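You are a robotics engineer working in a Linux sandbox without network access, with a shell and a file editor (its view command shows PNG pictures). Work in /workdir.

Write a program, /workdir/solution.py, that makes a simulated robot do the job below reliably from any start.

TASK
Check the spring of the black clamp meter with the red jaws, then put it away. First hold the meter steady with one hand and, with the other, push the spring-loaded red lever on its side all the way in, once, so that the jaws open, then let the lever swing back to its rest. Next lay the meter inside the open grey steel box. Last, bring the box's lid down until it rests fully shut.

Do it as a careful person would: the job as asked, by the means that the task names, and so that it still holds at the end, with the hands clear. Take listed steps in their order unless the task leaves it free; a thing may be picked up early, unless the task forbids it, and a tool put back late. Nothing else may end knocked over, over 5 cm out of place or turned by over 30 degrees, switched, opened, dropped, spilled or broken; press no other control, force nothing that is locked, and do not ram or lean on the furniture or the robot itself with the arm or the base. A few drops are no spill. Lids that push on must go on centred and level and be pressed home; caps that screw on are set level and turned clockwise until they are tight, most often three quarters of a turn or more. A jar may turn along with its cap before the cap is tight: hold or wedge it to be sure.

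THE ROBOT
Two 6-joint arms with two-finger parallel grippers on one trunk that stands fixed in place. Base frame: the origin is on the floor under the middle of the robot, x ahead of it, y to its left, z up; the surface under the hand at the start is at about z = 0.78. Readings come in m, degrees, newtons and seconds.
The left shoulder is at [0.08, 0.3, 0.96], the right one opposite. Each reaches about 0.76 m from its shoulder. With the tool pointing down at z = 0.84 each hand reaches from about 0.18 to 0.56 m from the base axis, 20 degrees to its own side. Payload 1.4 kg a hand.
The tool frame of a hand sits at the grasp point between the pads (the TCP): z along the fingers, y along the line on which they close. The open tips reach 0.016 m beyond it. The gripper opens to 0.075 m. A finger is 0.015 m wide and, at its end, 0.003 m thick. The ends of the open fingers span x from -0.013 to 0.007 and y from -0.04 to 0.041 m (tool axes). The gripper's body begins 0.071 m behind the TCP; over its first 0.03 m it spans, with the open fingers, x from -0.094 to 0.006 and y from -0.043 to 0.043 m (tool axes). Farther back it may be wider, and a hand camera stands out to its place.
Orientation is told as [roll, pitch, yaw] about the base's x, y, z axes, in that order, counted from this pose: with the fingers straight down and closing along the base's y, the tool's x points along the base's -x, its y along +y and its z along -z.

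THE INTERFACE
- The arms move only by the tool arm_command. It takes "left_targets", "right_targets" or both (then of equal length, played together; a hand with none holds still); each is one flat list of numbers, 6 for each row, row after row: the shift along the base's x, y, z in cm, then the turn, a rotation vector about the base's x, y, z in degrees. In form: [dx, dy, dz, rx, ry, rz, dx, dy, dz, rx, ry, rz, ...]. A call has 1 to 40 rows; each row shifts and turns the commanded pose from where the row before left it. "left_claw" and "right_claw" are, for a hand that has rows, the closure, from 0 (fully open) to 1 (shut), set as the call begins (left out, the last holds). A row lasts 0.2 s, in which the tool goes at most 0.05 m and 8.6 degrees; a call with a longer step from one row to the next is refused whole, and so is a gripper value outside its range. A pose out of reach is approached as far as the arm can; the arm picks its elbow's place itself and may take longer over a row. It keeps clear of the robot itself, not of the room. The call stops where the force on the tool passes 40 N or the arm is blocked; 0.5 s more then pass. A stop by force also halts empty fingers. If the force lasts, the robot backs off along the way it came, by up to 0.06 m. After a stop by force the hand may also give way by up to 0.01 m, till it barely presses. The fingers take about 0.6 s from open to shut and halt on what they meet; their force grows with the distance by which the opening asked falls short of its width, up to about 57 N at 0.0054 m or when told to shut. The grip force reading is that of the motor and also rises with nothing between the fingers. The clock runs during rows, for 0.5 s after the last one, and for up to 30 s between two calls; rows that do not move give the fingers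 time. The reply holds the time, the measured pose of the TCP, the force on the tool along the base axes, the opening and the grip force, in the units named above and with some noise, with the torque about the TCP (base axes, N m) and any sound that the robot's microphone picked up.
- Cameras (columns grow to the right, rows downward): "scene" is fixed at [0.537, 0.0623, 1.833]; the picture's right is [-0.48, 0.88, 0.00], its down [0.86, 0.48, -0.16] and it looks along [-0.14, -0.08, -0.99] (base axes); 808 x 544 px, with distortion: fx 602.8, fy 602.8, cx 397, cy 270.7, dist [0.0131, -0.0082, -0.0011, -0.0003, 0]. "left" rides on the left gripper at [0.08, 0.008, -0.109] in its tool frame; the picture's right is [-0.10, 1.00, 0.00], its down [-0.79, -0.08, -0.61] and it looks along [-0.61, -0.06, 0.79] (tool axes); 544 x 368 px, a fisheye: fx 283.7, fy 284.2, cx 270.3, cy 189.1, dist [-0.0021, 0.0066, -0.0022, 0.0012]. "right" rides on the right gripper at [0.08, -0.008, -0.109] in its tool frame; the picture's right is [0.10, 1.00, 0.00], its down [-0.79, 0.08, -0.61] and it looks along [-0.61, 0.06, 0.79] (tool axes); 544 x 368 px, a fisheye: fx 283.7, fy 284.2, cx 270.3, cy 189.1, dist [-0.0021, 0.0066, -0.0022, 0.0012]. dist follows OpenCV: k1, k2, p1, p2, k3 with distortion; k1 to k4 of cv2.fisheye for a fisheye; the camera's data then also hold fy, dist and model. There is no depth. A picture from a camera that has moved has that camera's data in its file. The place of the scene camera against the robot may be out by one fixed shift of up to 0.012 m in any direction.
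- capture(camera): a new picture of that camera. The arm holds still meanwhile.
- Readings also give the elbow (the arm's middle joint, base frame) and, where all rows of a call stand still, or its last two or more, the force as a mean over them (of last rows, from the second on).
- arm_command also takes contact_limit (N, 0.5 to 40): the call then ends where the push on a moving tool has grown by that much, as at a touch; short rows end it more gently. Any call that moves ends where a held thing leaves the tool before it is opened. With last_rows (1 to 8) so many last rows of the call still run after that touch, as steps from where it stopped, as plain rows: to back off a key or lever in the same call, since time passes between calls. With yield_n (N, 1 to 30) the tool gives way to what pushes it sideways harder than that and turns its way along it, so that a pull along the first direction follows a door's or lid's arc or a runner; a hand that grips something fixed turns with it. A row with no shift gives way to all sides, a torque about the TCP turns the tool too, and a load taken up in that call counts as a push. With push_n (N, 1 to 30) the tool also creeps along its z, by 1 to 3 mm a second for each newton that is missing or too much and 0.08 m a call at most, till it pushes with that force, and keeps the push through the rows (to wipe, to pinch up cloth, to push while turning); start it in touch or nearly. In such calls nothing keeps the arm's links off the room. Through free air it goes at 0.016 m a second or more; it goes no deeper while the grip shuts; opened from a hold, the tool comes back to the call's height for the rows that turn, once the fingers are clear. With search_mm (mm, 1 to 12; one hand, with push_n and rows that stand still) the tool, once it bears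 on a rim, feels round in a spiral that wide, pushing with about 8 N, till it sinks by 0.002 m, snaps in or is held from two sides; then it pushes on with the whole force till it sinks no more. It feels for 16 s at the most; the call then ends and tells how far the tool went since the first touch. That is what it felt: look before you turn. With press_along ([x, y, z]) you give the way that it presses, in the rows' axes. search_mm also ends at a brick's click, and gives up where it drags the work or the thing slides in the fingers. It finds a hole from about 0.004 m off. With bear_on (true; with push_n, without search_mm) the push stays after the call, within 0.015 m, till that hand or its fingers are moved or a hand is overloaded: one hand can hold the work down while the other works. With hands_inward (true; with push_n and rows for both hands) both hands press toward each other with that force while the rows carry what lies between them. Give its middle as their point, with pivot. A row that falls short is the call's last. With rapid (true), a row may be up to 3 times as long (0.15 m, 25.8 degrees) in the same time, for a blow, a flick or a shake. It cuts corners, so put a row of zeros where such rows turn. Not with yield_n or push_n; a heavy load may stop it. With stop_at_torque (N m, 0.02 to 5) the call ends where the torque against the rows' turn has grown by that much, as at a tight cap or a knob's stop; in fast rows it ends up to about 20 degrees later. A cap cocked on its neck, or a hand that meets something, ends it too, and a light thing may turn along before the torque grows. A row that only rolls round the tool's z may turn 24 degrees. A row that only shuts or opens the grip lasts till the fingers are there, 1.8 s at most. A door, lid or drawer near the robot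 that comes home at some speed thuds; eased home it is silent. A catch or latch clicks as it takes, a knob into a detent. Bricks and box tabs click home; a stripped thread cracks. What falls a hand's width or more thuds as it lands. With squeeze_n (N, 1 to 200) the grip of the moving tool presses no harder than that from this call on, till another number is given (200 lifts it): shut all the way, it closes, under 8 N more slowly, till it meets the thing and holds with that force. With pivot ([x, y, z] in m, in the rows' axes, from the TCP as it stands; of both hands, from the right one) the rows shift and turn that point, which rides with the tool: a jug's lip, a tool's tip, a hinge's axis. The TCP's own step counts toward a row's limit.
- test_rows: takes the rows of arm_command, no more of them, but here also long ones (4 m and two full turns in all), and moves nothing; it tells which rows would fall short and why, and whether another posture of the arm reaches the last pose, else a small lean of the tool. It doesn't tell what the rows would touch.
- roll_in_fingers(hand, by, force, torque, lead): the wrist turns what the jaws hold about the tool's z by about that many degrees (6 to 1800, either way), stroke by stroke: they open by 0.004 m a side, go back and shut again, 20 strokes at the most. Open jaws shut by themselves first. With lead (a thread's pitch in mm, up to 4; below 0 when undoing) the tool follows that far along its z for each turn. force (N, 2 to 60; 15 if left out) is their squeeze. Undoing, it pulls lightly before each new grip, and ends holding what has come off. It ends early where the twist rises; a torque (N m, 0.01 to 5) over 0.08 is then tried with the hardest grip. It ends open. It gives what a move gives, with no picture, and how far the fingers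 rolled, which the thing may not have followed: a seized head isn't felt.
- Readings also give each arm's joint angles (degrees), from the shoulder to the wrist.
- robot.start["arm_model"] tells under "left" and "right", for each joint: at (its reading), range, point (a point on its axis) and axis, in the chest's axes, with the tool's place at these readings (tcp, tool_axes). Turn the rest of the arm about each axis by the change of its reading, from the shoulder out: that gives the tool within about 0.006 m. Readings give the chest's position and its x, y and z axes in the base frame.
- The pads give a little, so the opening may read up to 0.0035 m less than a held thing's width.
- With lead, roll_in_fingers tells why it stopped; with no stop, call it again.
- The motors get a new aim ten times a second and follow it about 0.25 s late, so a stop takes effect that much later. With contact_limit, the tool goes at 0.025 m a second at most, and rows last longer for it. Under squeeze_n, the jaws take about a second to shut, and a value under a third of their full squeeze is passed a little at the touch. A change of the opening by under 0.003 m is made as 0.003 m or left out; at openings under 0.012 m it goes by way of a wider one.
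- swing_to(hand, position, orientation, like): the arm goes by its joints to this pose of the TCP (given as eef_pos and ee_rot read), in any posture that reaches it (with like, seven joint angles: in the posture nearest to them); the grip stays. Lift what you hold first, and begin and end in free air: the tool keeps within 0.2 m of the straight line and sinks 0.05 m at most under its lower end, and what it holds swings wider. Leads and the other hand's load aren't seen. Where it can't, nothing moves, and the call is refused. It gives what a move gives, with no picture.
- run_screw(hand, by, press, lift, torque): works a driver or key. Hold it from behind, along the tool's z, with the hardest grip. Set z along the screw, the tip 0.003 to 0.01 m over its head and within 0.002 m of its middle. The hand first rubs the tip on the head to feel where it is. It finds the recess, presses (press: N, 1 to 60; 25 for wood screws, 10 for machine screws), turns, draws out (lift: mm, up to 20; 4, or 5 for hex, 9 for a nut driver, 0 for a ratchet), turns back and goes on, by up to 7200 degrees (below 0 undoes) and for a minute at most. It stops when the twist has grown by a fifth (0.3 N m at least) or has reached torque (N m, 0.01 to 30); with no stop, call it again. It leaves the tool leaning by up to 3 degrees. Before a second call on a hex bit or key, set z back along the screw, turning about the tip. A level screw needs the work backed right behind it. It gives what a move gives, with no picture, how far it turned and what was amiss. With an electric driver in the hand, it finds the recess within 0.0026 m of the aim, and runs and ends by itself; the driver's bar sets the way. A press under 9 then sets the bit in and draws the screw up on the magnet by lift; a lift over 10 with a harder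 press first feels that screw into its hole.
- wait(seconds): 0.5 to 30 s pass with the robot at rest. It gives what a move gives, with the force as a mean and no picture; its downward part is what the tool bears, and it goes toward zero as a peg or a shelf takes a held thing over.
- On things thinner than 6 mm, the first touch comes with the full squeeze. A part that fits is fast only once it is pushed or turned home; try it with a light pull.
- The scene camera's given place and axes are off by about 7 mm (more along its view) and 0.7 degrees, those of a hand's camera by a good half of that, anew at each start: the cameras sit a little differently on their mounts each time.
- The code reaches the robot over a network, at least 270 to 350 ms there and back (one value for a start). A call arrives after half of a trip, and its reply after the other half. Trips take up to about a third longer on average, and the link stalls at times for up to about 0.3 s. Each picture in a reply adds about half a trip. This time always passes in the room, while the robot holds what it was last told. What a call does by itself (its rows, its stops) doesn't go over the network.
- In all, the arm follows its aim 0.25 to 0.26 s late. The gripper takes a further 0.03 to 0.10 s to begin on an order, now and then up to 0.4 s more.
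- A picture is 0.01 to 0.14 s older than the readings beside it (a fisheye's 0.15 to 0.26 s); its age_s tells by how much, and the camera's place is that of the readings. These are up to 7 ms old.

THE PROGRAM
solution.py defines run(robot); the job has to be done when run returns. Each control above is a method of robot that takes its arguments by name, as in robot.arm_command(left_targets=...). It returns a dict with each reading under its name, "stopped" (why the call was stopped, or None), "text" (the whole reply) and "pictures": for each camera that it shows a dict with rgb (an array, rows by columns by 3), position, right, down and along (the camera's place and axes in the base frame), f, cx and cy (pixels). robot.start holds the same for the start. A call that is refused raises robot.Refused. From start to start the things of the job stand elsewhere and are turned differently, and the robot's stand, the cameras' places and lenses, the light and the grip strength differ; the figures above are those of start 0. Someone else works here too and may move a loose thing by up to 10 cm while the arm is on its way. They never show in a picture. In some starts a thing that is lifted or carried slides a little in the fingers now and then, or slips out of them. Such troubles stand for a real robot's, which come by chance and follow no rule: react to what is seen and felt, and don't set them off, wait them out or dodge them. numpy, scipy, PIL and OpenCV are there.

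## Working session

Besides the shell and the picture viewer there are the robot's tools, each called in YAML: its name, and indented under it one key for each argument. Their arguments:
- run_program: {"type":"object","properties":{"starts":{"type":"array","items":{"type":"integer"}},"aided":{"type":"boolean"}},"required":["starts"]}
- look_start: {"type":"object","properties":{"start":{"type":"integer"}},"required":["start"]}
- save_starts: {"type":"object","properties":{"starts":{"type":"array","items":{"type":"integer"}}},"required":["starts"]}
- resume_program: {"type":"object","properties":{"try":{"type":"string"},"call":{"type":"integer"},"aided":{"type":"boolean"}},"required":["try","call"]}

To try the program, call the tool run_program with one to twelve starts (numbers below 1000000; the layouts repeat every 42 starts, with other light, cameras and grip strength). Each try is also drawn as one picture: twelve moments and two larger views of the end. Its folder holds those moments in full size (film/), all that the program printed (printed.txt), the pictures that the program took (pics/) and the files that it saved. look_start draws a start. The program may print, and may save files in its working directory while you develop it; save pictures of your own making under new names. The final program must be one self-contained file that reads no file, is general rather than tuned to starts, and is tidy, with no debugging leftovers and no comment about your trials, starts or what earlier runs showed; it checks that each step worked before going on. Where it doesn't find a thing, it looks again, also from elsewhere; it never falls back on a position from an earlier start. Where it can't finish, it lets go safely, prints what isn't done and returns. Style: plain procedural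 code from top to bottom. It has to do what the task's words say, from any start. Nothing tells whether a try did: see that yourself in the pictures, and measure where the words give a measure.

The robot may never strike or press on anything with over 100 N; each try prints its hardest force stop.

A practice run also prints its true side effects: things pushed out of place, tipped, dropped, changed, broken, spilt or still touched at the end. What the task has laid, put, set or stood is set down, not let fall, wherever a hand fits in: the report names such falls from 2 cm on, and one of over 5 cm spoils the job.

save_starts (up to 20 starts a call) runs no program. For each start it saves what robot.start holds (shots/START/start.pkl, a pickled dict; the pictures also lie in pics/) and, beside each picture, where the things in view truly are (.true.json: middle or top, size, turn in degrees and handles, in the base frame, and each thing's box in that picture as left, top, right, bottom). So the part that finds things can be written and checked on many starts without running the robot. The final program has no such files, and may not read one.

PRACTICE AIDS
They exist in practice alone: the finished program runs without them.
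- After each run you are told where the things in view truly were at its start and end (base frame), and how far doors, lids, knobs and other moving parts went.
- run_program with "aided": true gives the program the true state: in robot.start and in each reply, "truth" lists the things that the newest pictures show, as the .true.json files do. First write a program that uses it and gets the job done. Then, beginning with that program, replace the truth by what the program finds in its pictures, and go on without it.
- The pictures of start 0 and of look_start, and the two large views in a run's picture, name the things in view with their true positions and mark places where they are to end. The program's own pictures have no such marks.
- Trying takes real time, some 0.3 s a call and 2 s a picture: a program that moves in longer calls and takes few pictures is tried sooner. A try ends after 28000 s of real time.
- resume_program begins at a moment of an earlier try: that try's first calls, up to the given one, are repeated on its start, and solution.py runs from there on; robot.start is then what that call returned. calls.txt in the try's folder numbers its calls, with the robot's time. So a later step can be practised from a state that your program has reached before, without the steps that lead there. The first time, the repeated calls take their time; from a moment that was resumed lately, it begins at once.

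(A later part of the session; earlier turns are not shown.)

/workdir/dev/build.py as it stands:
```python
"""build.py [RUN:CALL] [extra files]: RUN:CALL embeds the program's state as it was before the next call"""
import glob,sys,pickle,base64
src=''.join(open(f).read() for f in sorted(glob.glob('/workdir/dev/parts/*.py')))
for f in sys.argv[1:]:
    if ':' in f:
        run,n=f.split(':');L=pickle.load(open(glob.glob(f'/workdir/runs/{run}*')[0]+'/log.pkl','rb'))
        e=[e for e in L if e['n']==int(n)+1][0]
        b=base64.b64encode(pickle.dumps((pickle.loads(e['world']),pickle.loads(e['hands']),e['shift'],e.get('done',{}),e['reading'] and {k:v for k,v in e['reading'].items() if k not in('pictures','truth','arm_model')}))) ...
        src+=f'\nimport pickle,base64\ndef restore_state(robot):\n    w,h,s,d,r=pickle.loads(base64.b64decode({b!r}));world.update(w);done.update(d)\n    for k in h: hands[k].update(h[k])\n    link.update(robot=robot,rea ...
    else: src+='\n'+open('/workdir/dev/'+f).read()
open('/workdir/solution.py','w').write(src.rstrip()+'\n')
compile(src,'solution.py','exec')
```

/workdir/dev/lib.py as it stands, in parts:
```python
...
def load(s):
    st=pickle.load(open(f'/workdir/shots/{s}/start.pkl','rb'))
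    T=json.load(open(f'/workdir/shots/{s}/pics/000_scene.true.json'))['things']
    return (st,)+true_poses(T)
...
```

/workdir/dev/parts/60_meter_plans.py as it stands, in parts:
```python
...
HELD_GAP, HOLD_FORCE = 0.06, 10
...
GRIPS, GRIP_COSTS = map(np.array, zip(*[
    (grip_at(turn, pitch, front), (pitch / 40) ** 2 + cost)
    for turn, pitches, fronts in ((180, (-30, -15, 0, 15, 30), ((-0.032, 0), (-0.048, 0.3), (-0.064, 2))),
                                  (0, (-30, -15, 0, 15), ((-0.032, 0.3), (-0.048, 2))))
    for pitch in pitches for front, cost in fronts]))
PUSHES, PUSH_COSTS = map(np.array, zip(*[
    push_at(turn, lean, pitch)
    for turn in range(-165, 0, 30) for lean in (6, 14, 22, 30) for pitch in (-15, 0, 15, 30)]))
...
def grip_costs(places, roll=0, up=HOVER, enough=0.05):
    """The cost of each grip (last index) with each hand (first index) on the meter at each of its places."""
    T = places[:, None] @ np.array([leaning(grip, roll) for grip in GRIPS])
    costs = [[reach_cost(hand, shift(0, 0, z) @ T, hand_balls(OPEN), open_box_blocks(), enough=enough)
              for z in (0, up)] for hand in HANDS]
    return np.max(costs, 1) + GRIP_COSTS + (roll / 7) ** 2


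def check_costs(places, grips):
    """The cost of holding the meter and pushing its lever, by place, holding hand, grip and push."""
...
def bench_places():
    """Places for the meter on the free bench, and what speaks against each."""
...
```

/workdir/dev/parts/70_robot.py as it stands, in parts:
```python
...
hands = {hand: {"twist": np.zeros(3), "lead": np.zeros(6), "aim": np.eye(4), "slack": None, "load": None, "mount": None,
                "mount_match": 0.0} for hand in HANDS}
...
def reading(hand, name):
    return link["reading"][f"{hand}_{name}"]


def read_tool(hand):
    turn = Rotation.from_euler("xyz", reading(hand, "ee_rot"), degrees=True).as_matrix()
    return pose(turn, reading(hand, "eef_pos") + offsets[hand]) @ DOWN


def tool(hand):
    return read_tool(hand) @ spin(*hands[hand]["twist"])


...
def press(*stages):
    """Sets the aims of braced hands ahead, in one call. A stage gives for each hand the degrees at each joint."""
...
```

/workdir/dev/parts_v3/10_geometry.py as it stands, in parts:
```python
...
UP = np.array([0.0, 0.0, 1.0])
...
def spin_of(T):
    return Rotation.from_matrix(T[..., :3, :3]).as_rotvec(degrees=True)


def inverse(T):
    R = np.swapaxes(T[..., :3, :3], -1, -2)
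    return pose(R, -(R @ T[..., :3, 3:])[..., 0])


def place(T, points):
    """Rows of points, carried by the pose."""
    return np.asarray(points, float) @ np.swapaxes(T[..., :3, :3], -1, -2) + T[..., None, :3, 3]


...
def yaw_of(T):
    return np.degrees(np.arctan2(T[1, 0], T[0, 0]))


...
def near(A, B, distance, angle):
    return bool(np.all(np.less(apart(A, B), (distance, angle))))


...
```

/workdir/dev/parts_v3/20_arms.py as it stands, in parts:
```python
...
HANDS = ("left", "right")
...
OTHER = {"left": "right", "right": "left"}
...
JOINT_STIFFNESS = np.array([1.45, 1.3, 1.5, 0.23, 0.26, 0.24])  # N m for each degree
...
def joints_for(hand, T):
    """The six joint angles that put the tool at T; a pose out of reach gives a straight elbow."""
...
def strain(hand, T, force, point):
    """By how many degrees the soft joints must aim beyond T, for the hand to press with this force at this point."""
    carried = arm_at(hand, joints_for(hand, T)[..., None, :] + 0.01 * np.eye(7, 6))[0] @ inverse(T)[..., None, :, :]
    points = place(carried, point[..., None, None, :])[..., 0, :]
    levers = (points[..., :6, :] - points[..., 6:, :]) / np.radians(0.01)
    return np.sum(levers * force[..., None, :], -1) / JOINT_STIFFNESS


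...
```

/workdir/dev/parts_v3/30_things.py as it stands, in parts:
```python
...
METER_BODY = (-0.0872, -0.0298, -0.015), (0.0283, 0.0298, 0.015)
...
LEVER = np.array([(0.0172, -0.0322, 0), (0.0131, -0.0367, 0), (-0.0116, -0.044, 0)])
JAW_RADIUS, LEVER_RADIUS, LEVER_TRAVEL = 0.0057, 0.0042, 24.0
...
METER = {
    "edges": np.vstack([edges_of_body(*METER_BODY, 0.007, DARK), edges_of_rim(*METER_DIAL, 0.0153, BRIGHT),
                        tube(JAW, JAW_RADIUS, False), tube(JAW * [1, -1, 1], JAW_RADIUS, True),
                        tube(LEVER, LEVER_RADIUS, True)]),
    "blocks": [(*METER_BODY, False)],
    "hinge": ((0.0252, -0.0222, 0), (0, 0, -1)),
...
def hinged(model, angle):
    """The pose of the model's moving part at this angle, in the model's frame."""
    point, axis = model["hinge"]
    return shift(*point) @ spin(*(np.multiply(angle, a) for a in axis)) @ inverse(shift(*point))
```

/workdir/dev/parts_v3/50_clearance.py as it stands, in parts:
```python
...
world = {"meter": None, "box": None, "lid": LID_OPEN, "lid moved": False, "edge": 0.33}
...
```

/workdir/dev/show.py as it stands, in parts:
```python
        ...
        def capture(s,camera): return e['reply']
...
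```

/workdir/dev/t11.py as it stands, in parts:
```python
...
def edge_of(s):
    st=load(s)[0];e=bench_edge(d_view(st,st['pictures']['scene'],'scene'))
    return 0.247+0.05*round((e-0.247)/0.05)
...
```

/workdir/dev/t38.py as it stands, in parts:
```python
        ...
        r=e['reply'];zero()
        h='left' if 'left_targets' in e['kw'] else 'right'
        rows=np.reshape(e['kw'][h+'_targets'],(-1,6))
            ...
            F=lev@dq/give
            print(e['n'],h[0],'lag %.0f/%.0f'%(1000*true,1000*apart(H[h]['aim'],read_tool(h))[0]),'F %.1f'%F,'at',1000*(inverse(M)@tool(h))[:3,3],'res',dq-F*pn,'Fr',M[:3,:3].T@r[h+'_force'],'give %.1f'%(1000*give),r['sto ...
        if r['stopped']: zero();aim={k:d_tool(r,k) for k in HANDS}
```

```bash
cd /workdir/dev; sed -i "s/        h='left' if 'left_targets' in e\['kw'\] else 'right'/        h='left' if 'left_targets' in e['kw'] else 'right'\n        if 'left_targets' in e['kw'] and 'right_targets' in e['kw']: h=min(HANDS,key=lambda k:r[k+'_finger_gap'])/" t38.py
sed -i "s/'give %.1f'%(1000\*give)/'q',np.delete(r[h+'_joint angles'],2),'qa',joints_for(h,H[h]['aim']),len(rows)/; s/,'res',dq-F\*pn//" t38.py
python t38.py 034_start28 034_start22 034_start24; sed -n 115,152p ../runs/034_start28/trace.txt | cut -c1-220
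```

```text
034_start28
73 l lag 5/9 F -0.3 at [  8.5 -63.8  15.3] Fr [ 2.1 -1.9 -1.5] q [49.7 61.5 60.5 16.5 90.2 85.3] qa [49.7 62.1 60.5 16.9 90.5 85.7] 2 
74 l lag 8/22 F -0.6 at [  7.3 -57.4  19.5] Fr [ 9.9 -8.   0.9] q [50.3 62.4 57.8 18.4 90.9 86.2] qa [50.3 64.3 57.6 18.7 91.  86.5] 2 
75 l lag 15/28 F -0.2 at [  6.  -54.4  13.6] Fr [ 12.8 -11.4   3.8] q [50.5 64.9 53.2 21.7 91.2 86.2] qa [50.6 67.5 53.6 20.6 91.1 86.7] 3 
76 l lag 21/34 F 0.1 at [  3.3 -51.1  13.4] Fr [ 10.  -10.3   4.4] q [50.5 65.6 52.5 21.1 91.  86.6] qa [50.8 68.4 53.4 19.2 90.7 86.9] 1 
77 l lag 15/26 F 0.9 at [  4.  -50.8  -1.1] Fr [ 9.6 -8.5  3.9] q [50.7 67.3 51.9 20.7 91.6 86.6] qa [51.3 69.9 51.7 19.8 90.7 86.9] 2 
78 l lag 15/21 F 1.7 at [  4.1 -50.4   0. ] Fr [ 1.9 -5.4  0.7] q [50.8 67.2 51.8 20.8 91.5 86.6] qa [51.5 68.6 52.4 19.4 89.8 86.8] 1 
79 l lag 21/20 F 2.5 at [  4.1 -49.9   1.1] Fr [-8.8  3.6  0.3] q [50.8 67.  52.2 20.3 91.5 86.5] qa [51.8 67.7 52.7 19.3 88.9 86.6] 1 
80 l lag 28/23 F 3.3 at [  4.5 -49.6   1.5] Fr [-2.1 -2.7 -1.5] q [50.8 67.  52.2 20.4 91.5 86.5] qa [52.  67.1 52.3 19.9 88.2 86.7] 1 
81 l lag 34/26 F 4.0 at [  8.2 -48.3   2.1] Fr [ 5.6 -7.1 -2.4] q [51.  66.9 51.6 21.8 91.  86.5] qa [52.2 66.7 51.7 20.4 87.4 86.8] 1 
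82 l lag 39/29 F 4.7 at [ 11.5 -47.6   4.3] Fr [ 12.1 -12.6  -1.8] q [51.2 67.  50.5 23.9 90.8 86.5] qa [52.4 66.9 50.5 20.1 87.3 87. ] 1 
83 l lag 45/34 F 5.3 at [  9.7 -46.2   4.6] Fr [ 6.2 -8.   1. ] q [51.2 67.2 50.1 23.5 90.9 86.4] qa [52.4 67.3 50.1 17.9 87.3 87.1] 2 
84 l lag 50/39 F 5.9 at [  7.9 -44.3   4.9] Fr [ 11.9 -12.2  -1.6] q [51.2 67.8 49.3 23.3 90.8 86.3] qa [52.5 68.  48.7 16.9 87.5 87.4] 1 
85 l lag 54/42 F 6.2 at [  5.3 -41.2   5.2] Fr [  9.2 -10.7  -0.9] q [51.3 68.9 47.2 24.  90.8 86.4] qa [52.6 69.1 46.3 17.1 87.7 88. ] 2 
034_start22
50 r lag 3/3 F 0.4 at [  5.5 -63.4   8.2] Fr [ 2.9 -3.  -0.6] q [ 34.6  25.8 122.5   5.6  75.7 -82.4] qa [ 34.3  26.  122.3   6.1  75.7 -82.8] 1 
51 r lag 4/5 F 0.4 at [  5.  -58.5   9.3] Fr [ 3.6 -4.1  1.2] q [ 34.2  26.2 121.6   6.2  75.8 -82.9] qa [ 33.7  26.2 121.8   6.4  75.8 -83.4] 1 
52 r lag 3/4 F 0.4 at [  5.5 -53.5   6.6] Fr [ 4.6 -5.5  1.5] q [ 33.6  27.2 120.4   6.9  75.6 -83.3] qa [ 33.1  27.3 120.3   7.3  75.4 -83.9] 1 
53 r lag 4/4 F 0.8 at [  4.5 -50.8   6.6] Fr [ 3.6 -3.9  1.4] q [ 33.3  27.9 119.    8.4  75.4 -83.5] qa [ 32.7  28.1 118.7   8.2  75.1 -84.3] 2 
54 r lag 9/9 F 1.6 at [  4.5 -50.2   6.9] Fr [ 1.7 -2.6  3.2] q [ 33.1  28.  118.7   8.8  75.  -83.9] qa [ 32.5  28.3 118.4   7.4  75.2 -84.7] 1 
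55 r lag 14/14 F 2.4 at [  4.5 -49.4   6.7] Fr [ 0.1 -0.9  1.7] q [ 33.   28.1 118.6   8.7  75.  -83.9] qa [ 32.5  28.1 118.6   5.7  75.8 -84.6] 2 
56 r lag 19/20 F 3.2 at [  4.  -48.4   6.6] Fr [ 4.  -5.1  1.7] q [ 33.1  28.1 118.8   8.   75.2 -83.8] qa [ 32.5  28.  118.7   4.3  76.5 -84.6] 1 
57 r lag 25/25 F 3.9 at [  3.  -47.3   6.7] Fr [ 4.3 -5.7  3.1] q [ 33.   28.2 118.8   7.6  75.2 -83.8] qa [ 32.5  28.1 118.2   3.7  76.9 -84.7] 1 
58 r lag 29/29 F 4.5 at [  1.7 -45.4   6.6] Fr [ 4.5 -5.9  1.8] q [ 33.   28.5 118.3   7.7  75.3 -83.9] qa [ 32.4  28.2 117.5   3.6  77.2 -84.9] 1 
59 r lag 32/33 F 5.0 at [  0.8 -43.2   6.9] Fr [ 3.6 -7.   0.8] q [ 32.8  28.8 117.9   7.7  75.2 -84.2] qa [ 32.1  28.6 116.4   4.1  77.3 -85.2] 1 
60 r lag 36/36 F 5.5 at [ -0.6 -40.8   7. ] Fr [ 4.8 -8.1  0.1] q [ 32.7  29.4 116.4   9.2  75.2 -84.2] qa [ 31.8  29.  115.1   4.6  77.4 -85.3] 1 
61 r lag 40/41 F 6.3 at [ -0.9 -39.9   7.4] Fr [ 1.9 -6.3 -0.1] q [ 32.5  29.6 116.    9.7  74.8 -84.2] qa [ 31.4  29.1 114.7   4.2  77.3 -85.6] 1 
62 r lag 44/45 F 6.9 at [ -1.7 -38.2   7.2] Fr [ 2.6 -8.1 -0.4] q [ 32.4  29.7 115.9   9.2  74.8 -84.5] qa [ 31.3  29.  114.9   3.   77.8 -85.9] 1 
63 r lag 42/42 F 6.4 at [ -2.7 -35.6   7.1] Fr [ 0.3 -4.2  1.2] q [ 32.3  29.9 116.1   8.2  74.9 -84.6] qa [ 31.3  28.9 115.1   2.8  77.9 -86. ] 14 
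      lever 22.7
034_start24
77 r lag 3/1 F -0.1 at [  8.8 -63.3   7.6] Fr [ 1.6 -3.5  2.3] q [ 29.6  14.4 142.8  -9.4  76.5 -86.6] qa [ 29.5  14.5 142.3  -8.2  76.3 -86.6] 1 
78 r lag 2/4 F -0.5 at [  5.6 -56.5   8.9] Fr [ 1.3 -3.4  0.2] q [ 28.9  15.4 140.8  -8.   75.8 -87.2] qa [ 28.9  15.4 140.6  -6.6  75.8 -87.1] 2 
79 r lag 2/3 F -0.3 at [  5.1 -52.5   7.3] Fr [ 1.8 -4.1  1.6] q [ 28.4  16.3 139.6  -7.3  75.7 -87.4] qa [ 28.4  16.5 139.   -5.6  75.7 -87.5] 2 
80 r lag 6/3 F 0.5 at [  4.9 -51.3   5.4] Fr [ 3.4 -3.  -1. ] q [ 28.2  17.  138.4  -5.7  75.3 -87.6] qa [ 28.1  17.2 137.8  -5.1  75.7 -87.9] 1 
81 r lag 12/9 F 1.4 at [  4.9 -50.9   5.3] Fr [-0.4 -1.7  2.4] q [ 28.1  17.1 138.4  -5.8  75.3 -87.7] qa [ 28.1  16.8 138.2  -6.8  76.5 -88. ] 2 
82 r lag 18/15 F 2.3 at [  4.8 -50.2   5.6] Fr [ 0.7 -1.7  0.1] q [ 28.2  17.  138.9  -6.8  75.5 -87.8] qa [ 28.1  16.3 138.6  -8.4  77.2 -88. ] 2 
83 r lag 25/22 F 3.2 at [  5.1 -49.7   5.8] Fr [-0.2  0.  -1.2] q [ 28.2  17.  139.2  -7.5  75.9 -87.7] qa [ 28.1  16.  138.4  -9.2  77.8 -88. ] 1 
84 r lag 32/28 F 4.1 at [  5.4 -49.4   6.1] Fr [ 0.3 -2.8 -4. ] q [ 28.2  17.  139.   -7.   75.9 -87.7] qa [ 27.9  15.8 137.7  -9.2  77.9 -88.1] 1 
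85 r lag 38/35 F 5.0 at [  5.4 -48.8   6.3] Fr [ 0.3 -2.8 -0.8] q [ 28.2  17.  138.6  -6.4  76.  -87.7] qa [ 27.7  15.7 137.3  -9.6  77.9 -88.3] 1 
86 r lag 44/41 F 5.9 at [  5.4 -48.4   6.7] Fr [ 1.6 -4.6 -4.5] q [ 28.1  17.  138.5  -6.2  75.9 -87.7] qa [ 27.6  15.7 137.  -10.5  77.9 -88.5] 1 
87 r lag 51/48 F 6.8 at [  5.1 -48.1   6.8] Fr [ 1.3 -4.8 -1.2] q [ 28.1  17.  138.5  -6.3  75.9 -87.7] qa [ 27.4  15.7 136.7 -11.6  78.  -88.6] 1 
88 r lag 49/46 F 6.4 at [ -0.6 -39.3   7.5] Fr [ 2.6 -4.6 -3. ] q [ 27.4  18.4 136.6  -6.6  75.  -88.1] qa [ 27.1  16.9 135.  -11.3  77.5 -89.1] 13 
      lever 21.7
  fit 63 meter 0.87/88 a0.0 mv18 n1
64 t130 l 1  [ 460.8 -173.   854.1] F [-3.9  4.9 -0.6] gap 0.0 
65 t132 l 7  [ 452.  -216.5  827.8] F [0.  0.8 2.4] gap 0.0 
66 cap left lever -0.0 lid 105.0 M (442 -274 795 y165) 0 B (615 133 780 y109) 0
  adopt left offset [  3.9   9.5 -11.3] twist [-4.5 -1.1  0.7] mount 0.99
  fit 66 meter 0.88/111 a-0.0 mv31 n1
67 t134 l 3  [ 445.3 -214.3  809.2] F [ 5.8 -5.  -1.2] gap 0.0 
68 t136 l 2  [ 445.9 -214.6  809.4] F [-0.9  2.7 -0.7] gap 0.0 
69 t137 l 2  [ 447.  -215.7  812.2] F [-0.3  2.2 -0.6] gap 0.0 
70 cap left lever -0.0 lid 105.0 M (442 -274 795 y165) 0 B (615 133 780 y109) 0
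  adopt left offset [  4.2   9.1 -13.4] twist [-4.3 -0.8  0.6] mount 0.99
  fit 70 meter 0.89/114 a-0.0 mv38 n1
71 t138 l 1  [ 446.7 -215.6  813.7] F [-3.4  6.8 -1.3] gap 0.0 
72 cap left lever -0.0 lid 105.0 M (442 -274 795 y165) 0 B (615 133 780 y109) 0
  adopt left offset [  4.9   8.8 -14.5] twist [-3.9 -0.4  0.3] mount 0.99
  fit 72 meter 0.89/115 a-0.0 mv39 n1
73 t140 l 2  [ 446.4 -222.4  824.8] F [-1.5  2.4 -1.5] gap 0.0 
74 t141 l 2  [ 446.  -228.9  829. ] F [-7.5 10.3  0.9] gap 0.0 
75 t143 l 3  [ 446.5 -232.1  823.1] F [-9.5 14.3  3.8] gap 0.0 
76 t144 l 1  [ 448.2 -236.   822.9] F [-7.  12.5  4.4] gap 0.0 
77 t145 l 2  [ 447.5 -236.1  808.4] F [-7.1 10.7  3.9] gap 0.0 
78 t146 l 1  [ 447.3 -236.5  809.5] F [-0.5  5.7  0.7] gap 0.0 
79 t147 l 1  [ 447.1 -236.9  810.6] F [ 7.6 -5.7  0.3] gap 0.0 
80 t148 l 1  [ 446.7 -237.1  811. ] F [ 2.7  2.1 -1.5] gap 0.0 
81 t149 l 1  [ 442.8 -237.4  811.6] F [-3.6  8.3 -2.4] gap 0.0 
82 t150 l 1  [ 439.4 -237.3  813.8] F [-8.5 15.3 -1.8] gap 0.0 
83 t152 l 2  [ 440.8 -239.1  814.1] F [-4.   9.3  1. ] gap 0.0 
84 t153 l 1  [ 442.  -241.4  814.4] F [-8.4 14.8 -1.6] gap 0.0 
85 t154 l 2  [ 443.8 -245.   814.7] F [-6.2 12.7 -0.9] gap 0.0 
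86 t158 l 11 stopped in row 11 (left hand): the arm was blocked; the commanded pose is now the measured one [ 446.7 -243.9  810.1] F [-0.2  0.7 -0.2] gap 0.0 heard: thud stops so far: 1 stopped in row 11 (left hand): the
87 t160 l 5  [ 444.4 -219.   815.1] F [ 1.8 -4.3 -1.7] gap 0.0 stops so far: 1
88 cap left lever -0.0 lid 105.0 M (442 -282 795 y166) 1 B (615 133 780 y109) 0
89 cap right lever -0.0 lid 105.0 M (442 -282 795 y166) 1 B (615 133 780 y109) 0
90 cap scene lever -0.0 lid 105.0 M (442 -282 795 y166) 1 B (615 133 780 y109) 0
  fit 88 meter 0.90/112 a-0.1 mv41 n3
  fit 89 meter 0.95/116 a0.0 mv19 n3
  fit 90 meter 0.89/65 a0.1 mv53 n3
  angle 0.1 true -0.0 pusher at [ 11.3 -66.5   5.6]
```

```bash
cd /workdir/dev; cat pics.py | head -30; grep -n "cap" ../runs/034_start24/trace.txt | sed -n 18,34p | cut -c1-120; grep -n "cap" ../runs/034_start22/trace.txt | sed -n 10,22p | cut -c1-120
```

```text
"""pics.py RUN n[:x0,y0,x1,y1] ... raw captures, brightened"""
from show import *
L={e['n']:e for e in get(sys.argv[1])};ims=[]
for a in sys.argv[2:]:
    n,_,c=a.partition(':');e=L[int(n)]
    im=e['reply']['pictures'][e['kw']['camera']]['rgb'][:,:,::-1].copy()
    if c: x0,y0,x1,y1=map(int,c.split(','));im=im[y0:y1,x0:x1]
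    im=cv2.resize(np.uint8(255*(im/255.)**0.6),(544,368),interpolation=cv2.INTER_CUBIC)
    cv2.putText(im,'%s lever %s lid %s'%(n,e['truth'].get('lever'),e['truth'].get('lid')),(5,360),0,0.6,(255,255,0),1,cv2.LINE_AA);ims.append(im)
sheet(ims,min(3,len(ims)))
84:45 cap right lever -0.0 lid 105.0 M (466 -183 795 y-115) 0 B (537 249 780 y174) 0
89:48 cap right lever -0.0 lid 105.0 M (466 -181 816 y-115) 1 B (537 249 780 y174) 0
93:50 cap right lever -0.0 lid 105.0 M (445 -133 818 y-105) 0 B (537 249 780 y174) 0
102:57 cap scene lever -0.0 lid 105.0 M (445 -133 795 y-105) 0 B (537 249 780 y174) 0
105:58 cap scene lever -0.0 lid 105.0 M (445 -133 795 y-105) 0 B (537 249 780 y174) 0
110:60 cap left lever -0.0 lid 105.0 M (445 -133 795 y-105) 0 B (537 249 780 y174) 0
114:62 cap left lever -0.0 lid 105.0 M (445 -133 795 y-105) 0 B (537 249 780 y174) 0
118:64 cap left lever -0.0 lid 105.0 M (445 -133 795 y-105) 0 B (537 249 780 y174) 0
123:67 cap left lever -0.0 lid 105.0 M (445 -133 795 y-105) 0 B (537 249 780 y174) 0
128:70 cap right lever -0.0 lid 105.0 M (445 -134 795 y-105) 0 B (537 249 780 y174) 0
133:73 cap right lever -0.0 lid 105.0 M (446 -134 795 y-105) 0 B (537 249 780 y174) 0
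137:75 cap right lever -0.0 lid 105.0 M (446 -134 795 y-105) 0 B (537 249 780 y174) 0
140:76 cap right lever -0.0 lid 105.0 M (446 -134 795 y-105) 0 B (537 249 780 y174) 0
155:89 cap right lever 21.8 lid 105.0 M (445 -135 795 y-105) 0 B (537 249 780 y174) 0
156:90 cap left lever 21.8 lid 105.0 M (445 -135 795 y-105) 0 B (537 249 780 y174) 0
157:91 cap scene lever 21.7 lid 105.0 M (445 -135 795 y-105) 0 B (537 249 780 y174) 0
163:93 cap right lever -0.0 lid 105.0 M (447 -135 795 y-105) 0 B (537 249 780 y174) 0
48:28 cap scene lever -0.0 lid 105.0 M (465 -76 795 y-105) 0 B (560 292 780 y90) 0
51:29 cap scene lever -0.0 lid 105.0 M (465 -76 795 y-105) 0 B (560 292 780 y90) 0
56:31 cap left lever -0.0 lid 105.0 M (465 -76 795 y-105) 0 B (560 292 780 y90) 0
62:35 cap left lever -0.0 lid 105.0 M (465 -76 795 y-105) 0 B (560 292 780 y90) 0
66:37 cap left lever -0.0 lid 105.0 M (465 -76 795 y-105) 0 B (560 292 780 y90) 0
71:40 cap left lever -0.0 lid 105.0 M (466 -77 795 y-106) 0 B (560 292 780 y90) 0
76:43 cap right lever -0.0 lid 105.0 M (466 -77 795 y-106) 0 B (560 292 780 y90) 0
81:46 cap right lever -0.0 lid 105.0 M (466 -77 795 y-106) 0 B (560 292 780 y90) 0
85:48 cap right lever -0.0 lid 105.0 M (466 -77 795 y-106) 0 B (560 292 780 y90) 0
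88:49 cap right lever -0.0 lid 105.0 M (466 -77 795 y-106) 0 B (560 292 780 y90) 0
105:64 cap right lever 22.9 lid 105.0 M (468 -78 795 y-105) 0 B (560 292 780 y90) 0
106:65 cap left lever 22.8 lid 105.0 M (468 -78 795 y-105) 0 B (560 292 780 y90) 0
107:66 cap scene lever 22.7 lid 105.0 M (468 -78 795 y-105) 0 B (560 292 780 y90) 0
```

```bash
cd /workdir/dev; python pics.py 034_start24 89 89:150,100,400,270 90 90:100,0,450,240 91 76; ls /workdir/view
```

```text
c1.png
c2.png
m1.png
m2.png
m3.png
m4.png
rec.pkl
```

View /workdir/view/c1.png

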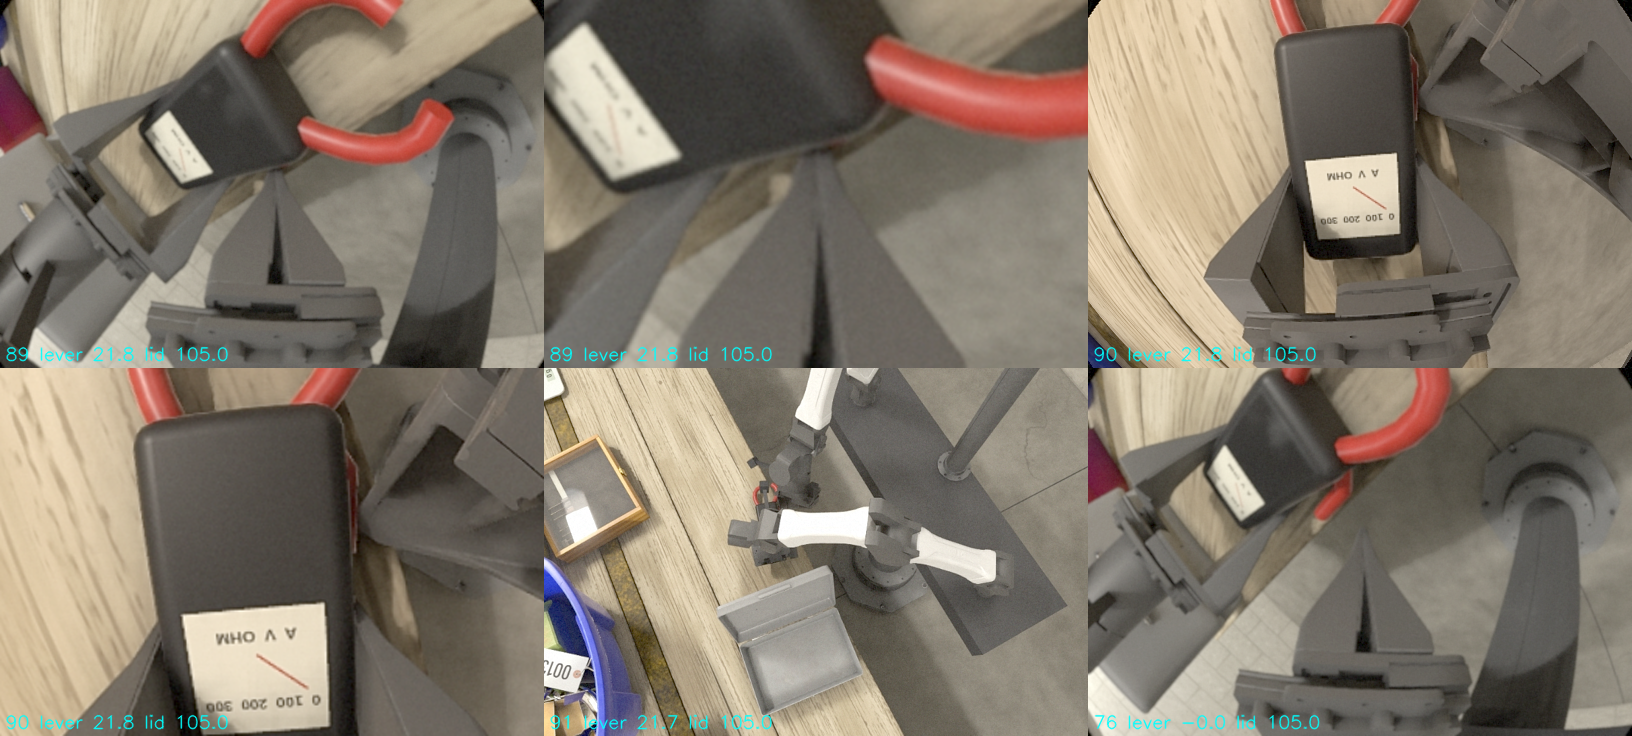

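```bash
cd /workdir/dev; cat > t39.py <<'E'
from lib import *
np.set_printoptions(precision=1,suppress=True,linewidth=220)
def finger_pts():
    P=[]
    for z in np.arange(0.016,-0.04,-0.001):
        h=np.interp(-z,[-0.016,-0.0122,0,0.013,0.029,0.044],[0.0025,0.0027,0.0046,0.007,0.0137,0.0204])
        b=np.interp(-z,[-0.016,0,0.027,0.044],[-0.007,-0.021,-0.04,-0.07])
        for x in np.linspace(b,0.007,14):
            P+=[(x,h,z),(x,-h,z)]
        for y in np.linspace(-h,h,7): P+=[(0.007,y,z),(b,y,z)]
    return np.array(P)
FP=finger_pts()
def seg(P,a,b):
    t=np.clip((P-a)@(b-a)/((b-a)@(b-a)),0,1);return np.linalg.norm(P-a-t[:,None]*(b-a),axis=1)
def most(T,r):
    P=place(T,FP);lo,hi=np.array(METER_BODY)
    m=(P[:,0]>lo[0])&(P[:,0]<hi[0])&(abs(P[:,2])<0.015)
    dz=np.maximum(abs(P[:,2])-(0.015-r),0)
    side=lo[1]+(r-np.sqrt(np.maximum(r*r-dz*dz,0)))
    gap=np.where(m,side-P[:,1],1);k=gap.argmin()
    P=P+[0,gap[k],0]
    for a in np.arange(10,32,0.2):
        L=place(hinged(METER,a),LEVER)
        if min(seg(P,L[0],L[1]).min(),seg(P,L[1],L[2]).min())>LEVER_RADIUS: break
    return a,1000*P[k]
if __name__=='__main__':
  for p,obs in ((35,24),(33,24),(39,23.6),(27,23.5),(19,22.9),(23,21.8)):
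    print(p,obs,[most(PUSHES[p],r) for r in (1e-5,0.007)],1000*PUSHES[p][:3,3])
E
python t39.py
cat > exp14.py <<'E'
def run(robot):
    restore_state(robot)
    holder=max(HANDS,key=lambda h:reading(h,'finger_gap'));pusher=OTHER[holder]
    meter=world['meter']
    way, point = meter[:3, 1], place(meter, [(-0.002, -0.034, 0)])[0]
    per_newton, back = strain(pusher, tool(pusher), way, point), strain(holder, tool(holder), -way, point)
    down = strain(holder, tool(holder), -HOLD_FORCE * UP, tool(holder)[:3, 3])
    levers = np.radians(per_newton) * JOINT_STIFFNESS;give=levers@per_newton
    force = levers @ (joints_for(pusher, hands[pusher]["aim"]) - joints_for(pusher, read_tool(pusher))) / give
    bend=joints_for(pusher,hands[pusher]['aim'])-joints_for(pusher,hands[pusher]['slack'])
    for F in (10,12,14,16,18,20,23,26):
        press({pusher:bend+per_newton*(F-force),holder:down+back*(F-2)})
        r=robot.capture(camera=holder)
        print(F,[t['now'] for t in r['truth'] if 'lever' in t['name']],np.round(1000*(inverse(meter)@tool(pusher))[:3,3],1),np.round(spin_of(inverse(meter)@tool(pusher)@inverse(PUSHES[PUSH])),1),np.round(meter[:3,:3].T@reading(pusher,'force'),1),flush=True)
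PUSH=23
E
python build.py 034_start24:87 exp14.py
```

```text
35 24 [(np.float64(29.199999999999932), array([ -8.6, -29.8,  -7. ])), (np.float64(29.199999999999932), array([ -8.6, -29.8,  -7. ]))] [ -0.1 -41.2   5.7]
33 24 [(np.float64(28.999999999999932), array([ -5.3, -29.8,  -7.5])), (np.float64(28.999999999999932), array([ -5.3, -29.8,  -7.5]))] [ -4.7 -41.3   7.6]
39 23.6 [(np.float64(28.399999999999935), array([ -7. , -29.8,  -5.2])), (np.float64(28.399999999999935), array([ -7. , -29.8,  -5.2]))] [  1.5 -42.3   6.1]
27 23.5 [(np.float64(29.39999999999993), array([ -3.5, -29.8,  -4.9])), (np.float64(29.39999999999993), array([ -3.5, -29.8,  -4.9]))] [  1.8 -42.7   6.9]
19 22.9 [(np.float64(30.799999999999926), array([  3.1, -29.8,  15. ])), (np.float64(31.199999999999925), array([ -6.7, -29.8,  -7.2]))] [ -1.4 -40.4   7.4]
23 21.8 [(np.float64(29.79999999999993), array([ -5.1, -29.8,  -6. ])), (np.float64(29.79999999999993), array([ -5.1, -29.8,  -6. ]))] [  0.2 -41.6   7.3]
```

resume_program:
  try: "034_start24"
  call: 87
  aided: true

```text
start 24: the program crashed; ended at 188 s after 7 calls; force stops 0; side effects: clamp meter is still touched; clamp meter jaw is still touched; picture: runs/035_start24/film.png
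truly, at the start (base frame, m): clamp meter middle [0.49, -0.19, 0.795], turned -103.0 degrees; clamp meter jaw lever middle [0.455, -0.229, 0.795], turned to -0.0 degrees (shut 0.0, open 24.0); cash box top [0.537, 0.249, 0.784], turned 174.0 degrees; cash box lid middle [0.524, 0.12, 0.914], turned to 105.0 degrees (shut 0.0, open 105.0); cash box middle [0.537, 0.249, 0.806], turned 174.0 degrees; bit case latch middle [0.742, -0.411, 0.825], turned to -0.0 degrees (shut 0.0, open 100.0)
truly, at the end (base frame, m): clamp meter middle [0.448, -0.14, 0.796], turned -105.0 degrees; clamp meter jaw lever middle [0.411, -0.177, 0.796], turned to -0.0 degrees (shut 0.0, open 24.0); cash box top [0.537, 0.249, 0.784], turned 174.0 degrees; cash box lid middle [0.524, 0.12, 0.914], turned to 105.0 degrees (shut 0.0, open 105.0); cash box middle [0.537, 0.249, 0.806], turned 174.0 degrees; bit case latch middle [0.742, -0.411, 0.825], turned to -0.0 degrees (shut 0.0, open 100.0)
truly, parts that move: clamp meter jaw lever turns from 0 (shut) to 24 (open) degrees: -0 at the start, -0 to 19.4 on the way, -0 at the end; cash box lid turns from 0 (shut) to 105 (open) degrees: 105 at the start, 105 to 105 on the way, 105 at the end; bit case latch turns from 0 (shut) to 100 (open) degrees: -0 at the start, -0 to -0 on the way, -0 at the end; bit case lid turns from 0 (shut) to 100 (open) degrees: -0 at the start, -0 to -0 on the way, -0 at the end
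10 [3.7] [  4.8 -46.2   7.7] [ 0.3 -0.1 -0.4] [ 1.9 -9.1 -3.6]
12 [8.1] [  3.6 -43.9   8.3] [ 0.4  0.2 -0.4] [ 0.4 -7.2 -3.7]
14 [19.4] [  2.9 -41.2  10.2] [ 0.9  0.5 -0.6] [ 1.2 -9.3 -4.5]
Traceback (most recent call last):
  File "solution.py", line 1523, in run
    press({pusher:bend+per_newton*(F-force),holder:down+back*(F-2)})
    ~~~~~^^^^^^^^^^^^^^^^^^^^^^^^^^^^^^^^^^^^^^^^^^^^^^^^^^^^^^^^^^^
  File "solution.py", line 1050, in press
    command({hand: rows_along(arm_at(hand, way)[0]) for hand, way in zip(braced, np.swapaxes(q, 0, 1))})
    ~~~~~~~^^^^^^^^^^^^^^^^^^^^^^^^^^^^^^^^^^^^^^^^^^^^^^^^^^^^^^^^^^^^^^^^^^^^^^^^^^^^^^^^^^^^^^^^^^^^^
  File "solution.py", line 987, in command
    raise Setback(f"the robot stopped ({reply['stopped']})")
<run_path>.Setback: the robot stopped (stopped in row 2 (left hand): the arm was blocked; the commanded pose is now the measured one)
```

```bash
cd /workdir/dev; cat t11.py; cat lib.py | head -40
```

```text
from lib import *
import sys
def edge_of(s):
    st=load(s)[0];e=bench_edge(d_view(st,st['pictures']['scene'],'scene'))
    return 0.247+0.05*round((e-0.247)/0.05)
def edge_old(s):
    T=json.load(open(f'/workdir/shots/{s}/pics/000_left.true.json'))['things']+json.load(open(f'/workdir/shots/{s}/pics/000_right.true.json'))['things']+json.load(open(f'/workdir/shots/{s}/pics/000_scene.true.json'))['things']
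    c=[t['centre'][0] for t in T if t['name']=='wooden bit case']
    return c[0]-0.48 if c else 0.33
if __name__=='__main__':
  for s in [int(a) for a in sys.argv[1:]] or STARTS:
    st,M,B=load(s)
    if M is None: print(s,'no meter');continue
    world.update(meter=M,box=B,edge=edge_of(s));checked=False;out=[];t=time.time()
    for n in range(7):
        step=next_step(checked)
        if step is None: out.append('NONE');break
        if step[0]=='check':
            checked=True;out.append('check %s g%d p%d'%(step[1][0],*step[2:]))
        else:
            world['meter']=P=step[4];boxed=in_box(P)
            if boxed: P=inverse(B)@P
            out.append('%s g%d~%d %s(%.2f %.2f %d %d)'%(step[1][0],step[2],step[3],'BOX' if boxed else '',P[0,3],P[1,3],yaw_of(P),tilt_of(P)))
            if boxed: break
    print(s,'e%.2f M(%.2f %.2f %d) B(%.2f %.2f %d)'%(world['edge'],M[0,3],M[1,3],yaw_of(M),B[0,3],B[1,3],yaw_of(B)),' | '.join(out),'%.0fs'%(time.time()-t),flush=True)
import glob,os,pickle,json,warnings,time
warnings.simplefilter('ignore')
for f in sorted(glob.glob('/workdir/dev/parts/*.py')): exec(compile(open(f).read(),f,'exec'))
np.set_printoptions(precision=4,suppress=True,linewidth=170)
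STARTS=sorted(int(d) for d in os.listdir('/workdir/shots') if os.path.exists(f'/workdir/shots/{d}/start.pkl'))
def load(s):
    st=pickle.load(open(f'/workdir/shots/{s}/start.pkl','rb'))
    T=json.load(open(f'/workdir/shots/{s}/pics/000_scene.true.json'))['things']
    return (st,)+true_poses(T)
def true_poses(T):
    m=[t for t in T if t['name']=='clamp meter'];b=[t for t in T if t['name']=='cash box' and 'centre' in t]
    return (shift(*m[0]['centre'])@spin(0,0,m[0]['yaw']) if m else None),(shift(*b[0]['centre'][:2],TABLE)@spin(0,0,b[0]['yaw']) if b else None)
def d_tool(r,h): return pose(Rotation.from_euler('xyz',r[h+'_ee_rot'],degrees=True).as_matrix(),r[h+'_eef_pos'])@DOWN
def d_cam(p): return pose(Rotation.from_matrix(np.array([p['right'],p['down'],p['along']]).T).as_matrix(),p['position'])
def d_view(r,pic,cam,cov=True):
    B=[]
    for h in SIDE:
        q=np.delete(r[h+'_joint angles'],2);g=r[h+'_finger_gap']
        if h==cam:
            if cov: B.append(place_balls(d_tool(r,h),np.vstack([finger_balls(g),PALM_BALLS]))+[0,0,0,0.004])
        else: B.append(body_balls(h,q,hand_balls(g))+[0,0,0,0.012])
    return make_view(pic,d_cam(pic),np.vstack(B))
def draw(view,items,sc=1,mask=True):
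    im=view['rgb'][:,:,::-1].copy()
    if mask: im[view['reach']<FAR]=im[view['reach']<FAR]*0.7+np.array([60,0,0])
    im=cv2.resize(im,None,fx=sc,fy=sc,interpolation=cv2.INTER_CUBIC)
    for model,T,a,col in items:
        p,mv,c,n,_=outline(view,model,T,a)
        for u,v in project(view,place(inverse(view['camera'])@T,posed(model,p,mv,a))):
            cv2.circle(im,(int((u+.5)*sc*8-4),int((v+.5)*sc*8-4)),8,col,-1,cv2.LINE_AA,3)
    return im
def sheet(ims,cols,path='/workdir/view/c1.png'):
    ims=list(ims)
    while len(ims)%cols: ims.append(np.zeros_like(ims[0]))
    cv2.imwrite(path,np.vstack([np.hstack(ims[i:i+cols]) for i in range(0,len(ims),cols)]))
def err(A,B): return np.round(np.r_[(A[:3,3]-B[:3,3])*1000,spin_of(A@inverse(B))],1)
def d_mount(r,pic,h):
    v=make_view(pic,d_cam(pic),np.zeros((0,4)));tool=d_tool(r,h);m=fingers_model(r[h+'_finger_gap'])
    g=locate(v,m,tool,0,(.003,.003,.006,.2,.2,.2,.1),v['camera'],8)
    return inverse(g['pose'])@v['camera'],g['match']
```

```bash
cd /workdir/dev; cat > t40.py <<'E'
from t11 import *
np.set_printoptions(precision=0,suppress=True,linewidth=220)
def give(h,T,way,pt):
    pn=strain(h,T,way,pt);return 1000*(np.radians(pn)*JOINT_STIFFNESS)@pn
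for s in map(int,sys.argv[1:]):
    st,M,B=load(s);world.update(meter=M,box=B,edge=edge_of(s))
    places,wary=bench_places();grips=grip_costs(places);C=check_costs(places,grips)+wary[:,None,None,None]/2
    print('start',s,'edge',world['edge'],'box',np.round(B[:2,3],2).tolist(),round(yaw_of(B)))
    best=C.reshape(len(places),2,-1).min(2);seen=[]
    for f in np.argsort(best.ravel()):
        i,k=divmod(f,2)
        if not np.isfinite(best[i,k]) or len(seen)>=9: break
        if any(kk==k and near(places[i],places[j],0.09,35) for j,kk in seen): continue
        seen.append((i,k));g,p=np.unravel_index(C[i,k].argmin(),C[i,k].shape);P=places[i];h=HANDS[k];o=OTHER[h]
        pt=place(P,[(-0.002,-0.034,0)])[0]
        print('  %.1f hold %s g%d p%d (%.2f %.2f %d)'%(best[i,k],h[0],g,p,P[0,3],P[1,3],yaw_of(P)),'qh',joints_for(h,P@GRIPS[g]),'qp',joints_for(o,P@PUSHES[p]),'give %.1f %.1f'%(give(h,P@GRIPS[g],-P[:3,1],pt),give(o,P@PUSHES[p],P[:3,1],pt)))
E
python t40.py 28 0 24 7 16 17
```

```text
start 28 edge 0.397 box [0.62, 0.13] 109
  3.2 hold r g7 p27 (0.44 -0.25 165) qh [ 3. 54. 67. 59. 90. 18.] qp [49. 64. 58. 22. 91. 85.] give 4.6 5.7
  3.3 hold l g13 p33 (0.50 -0.10 15) qh [  60.   67.   52.   53.  119. -107.] qp [ 12.  50.  74.  55.  84. 102.] give 6.1 4.6
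  3.9 hold l g13 p7 (0.44 0.23 -90) qh [-16.  44.  97.  48.  61.  72.] qp [ 59.  70.  40.  37.  86. -48.] give 5.5 6.3
  4.3 hold r g6 p27 (0.44 -0.15 180) qh [18. 56. 62. 61. 90. 18.] qp [45. 44. 96.  4. 97. 94.] give 4.6 5.2
  5.5 hold l g16 p55 (0.50 -0.17 -45) qh [48. 62. 54. 34. 91.  2.] qp [ -3.  51.  83.  61.  61. 109.] give 7.8 3.6
  6.8 hold r g3 p94 (0.46 -0.20 -135) qh [ 17.  42.  87.  37.  83. -27.] qp [ 63.  66.  54.  35. 113. -88.] give 4.9 4.0
  8.0 hold l g15 p91 (0.44 -0.15 -90) qh [ 43.  59.  58.  41.  69. -42.] qp [  5.  25. 141. -10.  62. 110.] give 6.9 5.5
start 0 edge 0.347 box [0.57, 0.15] 89
  1.1 hold r g9 p35 (0.41 -0.25 150) qh [-2. 56. 68. 70. 83. 27.] qp [52. 65. 52. 32. 96. 97.] give 4.4 6.4
  1.7 hold l g13 p33 (0.47 -0.10 15) qh [  63.   63.   59.   50.  119. -104.] qp [ 13.  44.  86.  50.  84. 103.] give 6.0 4.3
  3.6 hold r g10 p3 (0.41 -0.15 135) qh [ 6. 53. 73. 64. 78. 50.] qp [46. 57. 64. 29. 85. 19.] give 5.3 6.0
  3.8 hold l g13 p7 (0.39 0.25 -90) qh [-22.  38. 108.  46.  62.  65.] qp [ 65.  69.  42.  36.  89. -43.] give 5.5 6.3
  4.1 hold r g6 p87 (0.41 -0.15 -149) qh [25. 50. 73. 56. 90. -5.] qp [ 66.  58.  71.  40. 121. -98.] give 4.2 4.5
  4.7 hold r g6 p90 (0.41 -0.25 -149) qh [ 12.  43.  86.  50.  90. -18.] qp [ 67.  72.  40.  48. 107. -99.] give 4.2 4.6
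  5.0 hold l g16 p55 (0.45 -0.20 -45) qh [54. 58. 61. 31. 94.  8.] qp [ -8.  43.  99.  56.  62. 104.] give 7.6 3.4
  5.4 hold l g16 p55 (0.45 -0.10 -30) qh [ 50.  42.  91.  19. 100.  17.] qp [  7.  50.  85.  62.  62. 104.] give 6.7 3.5
  6.4 hold l g16 p55 (0.53 -0.15 -45) qh [44. 63. 52. 35. 89. -1.] qp [ -0.  57.  72.  65.  60. 112.] give 7.8 3.7
start 24 edge 0.397 box [0.54, 0.25] 174
  2.2 hold r g9 p35 (0.46 -0.17 135) qh [ 4. 63. 53. 74. 79. 48.] qp [40. 67. 50. 34. 82. 74.] give 5.0 6.5
  2.2 hold l g13 p33 (0.50 -0.10 15) qh [  60.   67.   52.   53.  119. -107.] qp [ 12.  50.  74.  55.  84. 102.] give 6.1 4.6
  2.2 hold l g9 p19 (0.46 -0.10 -105) qh [ 33.  64.  51.  60.  76. 108.] qp [ 30.  25. 123.   6.  73. -88.] give 6.5 5.4
  3.2 hold r g6 p27 (0.44 -0.15 180) qh [18. 56. 62. 61. 90. 18.] qp [45. 44. 96.  4. 97. 94.] give 4.6 5.2
  3.3 hold r g7 p27 (0.44 -0.27 165) qh [-0. 53. 68. 59. 90. 15.] qp [51. 71. 45. 28. 92. 86.] give 4.5 5.8
  4.1 hold l g13 p33 (0.50 0.00 15) qh [  53.   47.   92.   29.  118. -115.] qp [ 24.  58.  60.  61.  84. 114.] give 6.7 5.0
  5.5 hold l g16 p55 (0.50 -0.17 -45) qh [48. 62. 54. 34. 91.  2.] qp [ -3.  51.  83.  61.  61. 109.] give 7.8 3.6
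  5.6 hold l g16 p55 (0.50 -0.07 -30) qh [43. 45. 85. 20. 97. 11.] qp [  9.  62.  62.  73.  61. 106.] give 6.8 3.7
  6.1 hold l g14 p18 (0.44 -0.20 -105) qh [ 36.  69.  47.  52.  62. 114.] qp [ 22.  19. 127.  20.  82. -98.] give 6.8 5.7
start 7 edge 0.297 box [0.53, 0.02] -69
  0.7 hold r g9 p35 (0.36 -0.25 150) qh [-2. 45. 89. 60. 83. 27.] qp [ 56.  57.  68.  25.  98. 101.] give 4.2 6.0
  0.8 hold l g9 p35 (0.40 0.25 -90) qh [-13.  31. 112.  40.  75.  77.] qp [  63.   63.   58.   30.   82. -101.] give 6.5 6.2
  1.6 hold l g13 p19 (0.36 0.15 -120) qh [-1. 45. 95. 56. 65. 55.] qp [ 67.  50.  79.  22.  98. -42.] give 5.1 5.6
  1.7 hold l g13 p34 (0.40 -0.20 0) qh [  73.   69.   49.   53.  119. -110.] qp [ -0.  36. 101.  57.  84. 103.] give 6.2 3.3
  1.7 hold r g10 p19 (0.36 -0.15 150) qh [10. 48. 82. 62. 80. 39.] qp [50. 43. 92. 15. 95. 65.] give 4.9 5.3
  2.7 hold r g13 p19 (0.34 -0.15 105) qh [ -5.  34. 117.  41.  62.  68.] qp [47. 57. 66. 33. 72. 23.] give 5.7 6.0
  2.9 hold l g13 p18 (0.36 0.10 -75) qh [  5.  18. 144.   7.  62. 113.] qp [ 60.  39.  94.  32.  84. -90.] give 6.7 5.5
  3.7 hold r g6 p90 (0.36 -0.20 -149) qh [21. 37. 98. 45. 90. -9.] qp [ 70.  53.  77.  31. 108. -95.] give 3.7 5.0
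  4.5 hold l g6 p23 (0.36 -0.12 -120) qh [ 46.  58.  59.  63.  90. 106.] qp [ 46.  10. 149. -12.  95. -64.] give 6.8 3.2
start 16 edge 0.397 box [0.48, 0.18] 95
  2.2 hold l g13 p33 (0.50 -0.10 15) qh [  60.   67.   52.   53.  119. -107.] qp [ 12.  50.  74.  55.  84. 102.] give 6.1 4.6
  3.9 hold l g9 p19 (0.44 -0.12 -105) qh [ 36.  63.  53.  58.  76. 112.] qp [ 28.  20. 131.   4.  72. -90.] give 6.6 5.4
  4.4 hold r g7 p27 (0.44 -0.27 165) qh [-0. 53. 68. 59. 90. 15.] qp [51. 71. 45. 28. 92. 86.] give 4.5 5.8
  5.3 hold r g7 p23 (0.46 -0.10 135) qh [16. 57. 62. 62. 90. 61.] qp [33. 59. 64. 29. 72. 41.] give 6.0 5.9
  5.7 hold l g16 p55 (0.50 -0.17 -45) qh [48. 62. 54. 34. 91.  2.] qp [ -3.  51.  83.  61.  61. 109.] give 7.8 3.6
  6.5 hold l g15 p90 (0.52 -0.07 -75) qh [ 33.  58.  60.  39.  71. -38.] qp [ 16.  36. 109.  12.  76. 106.] give 7.0 5.8
  6.5 hold r g6 p91 (0.46 -0.20 -149) qh [ 17.  58.  59.  63.  90. -13.] qp [  64.   70.   50.   40.  121. -101.] give 4.6 4.1
  8.3 hold l g16 p55 (0.50 -0.07 -30) qh [43. 45. 85. 20. 97. 11.] qp [  9.  62.  62.  73.  61. 106.] give 6.8 3.7
  8.9 hold r g3 p79 (0.46 -0.10 -120) qh [ 29.  50.  73.  44.  82. -30.] qp [ 63.  62.  68.  43. 131. -96.] give 5.2 3.1
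start 17 edge 0.447 box [0.58, 0.14] 30
  5.9 hold r g5 p27 (0.49 -0.22 165) qh [ 7. 55. 64. 47. 95. 21.] qp [43. 70. 47. 27. 87. 80.] give 5.1 5.9
  7.4 hold l g16 p71 (0.55 -0.12 -45) qh [40. 62. 53. 35. 88. -4.] qp [ 3. 70. 48. 74. 59. 85.] give 7.8 3.6
  8.4 hold r g4 p31 (0.49 -0.12 -165) qh [22. 60. 54. 51. 92.  6.] qp [ 42.  45. 100.  -5. 100. 106.] give 5.0 4.8
  12.7 hold l g14 p44 (0.55 -0.07 15) qh [  55.   66.   53.   49.  118. -112.] qp [  7.  56.  76.  36.  59. 104.] give 6.7 4.6
```

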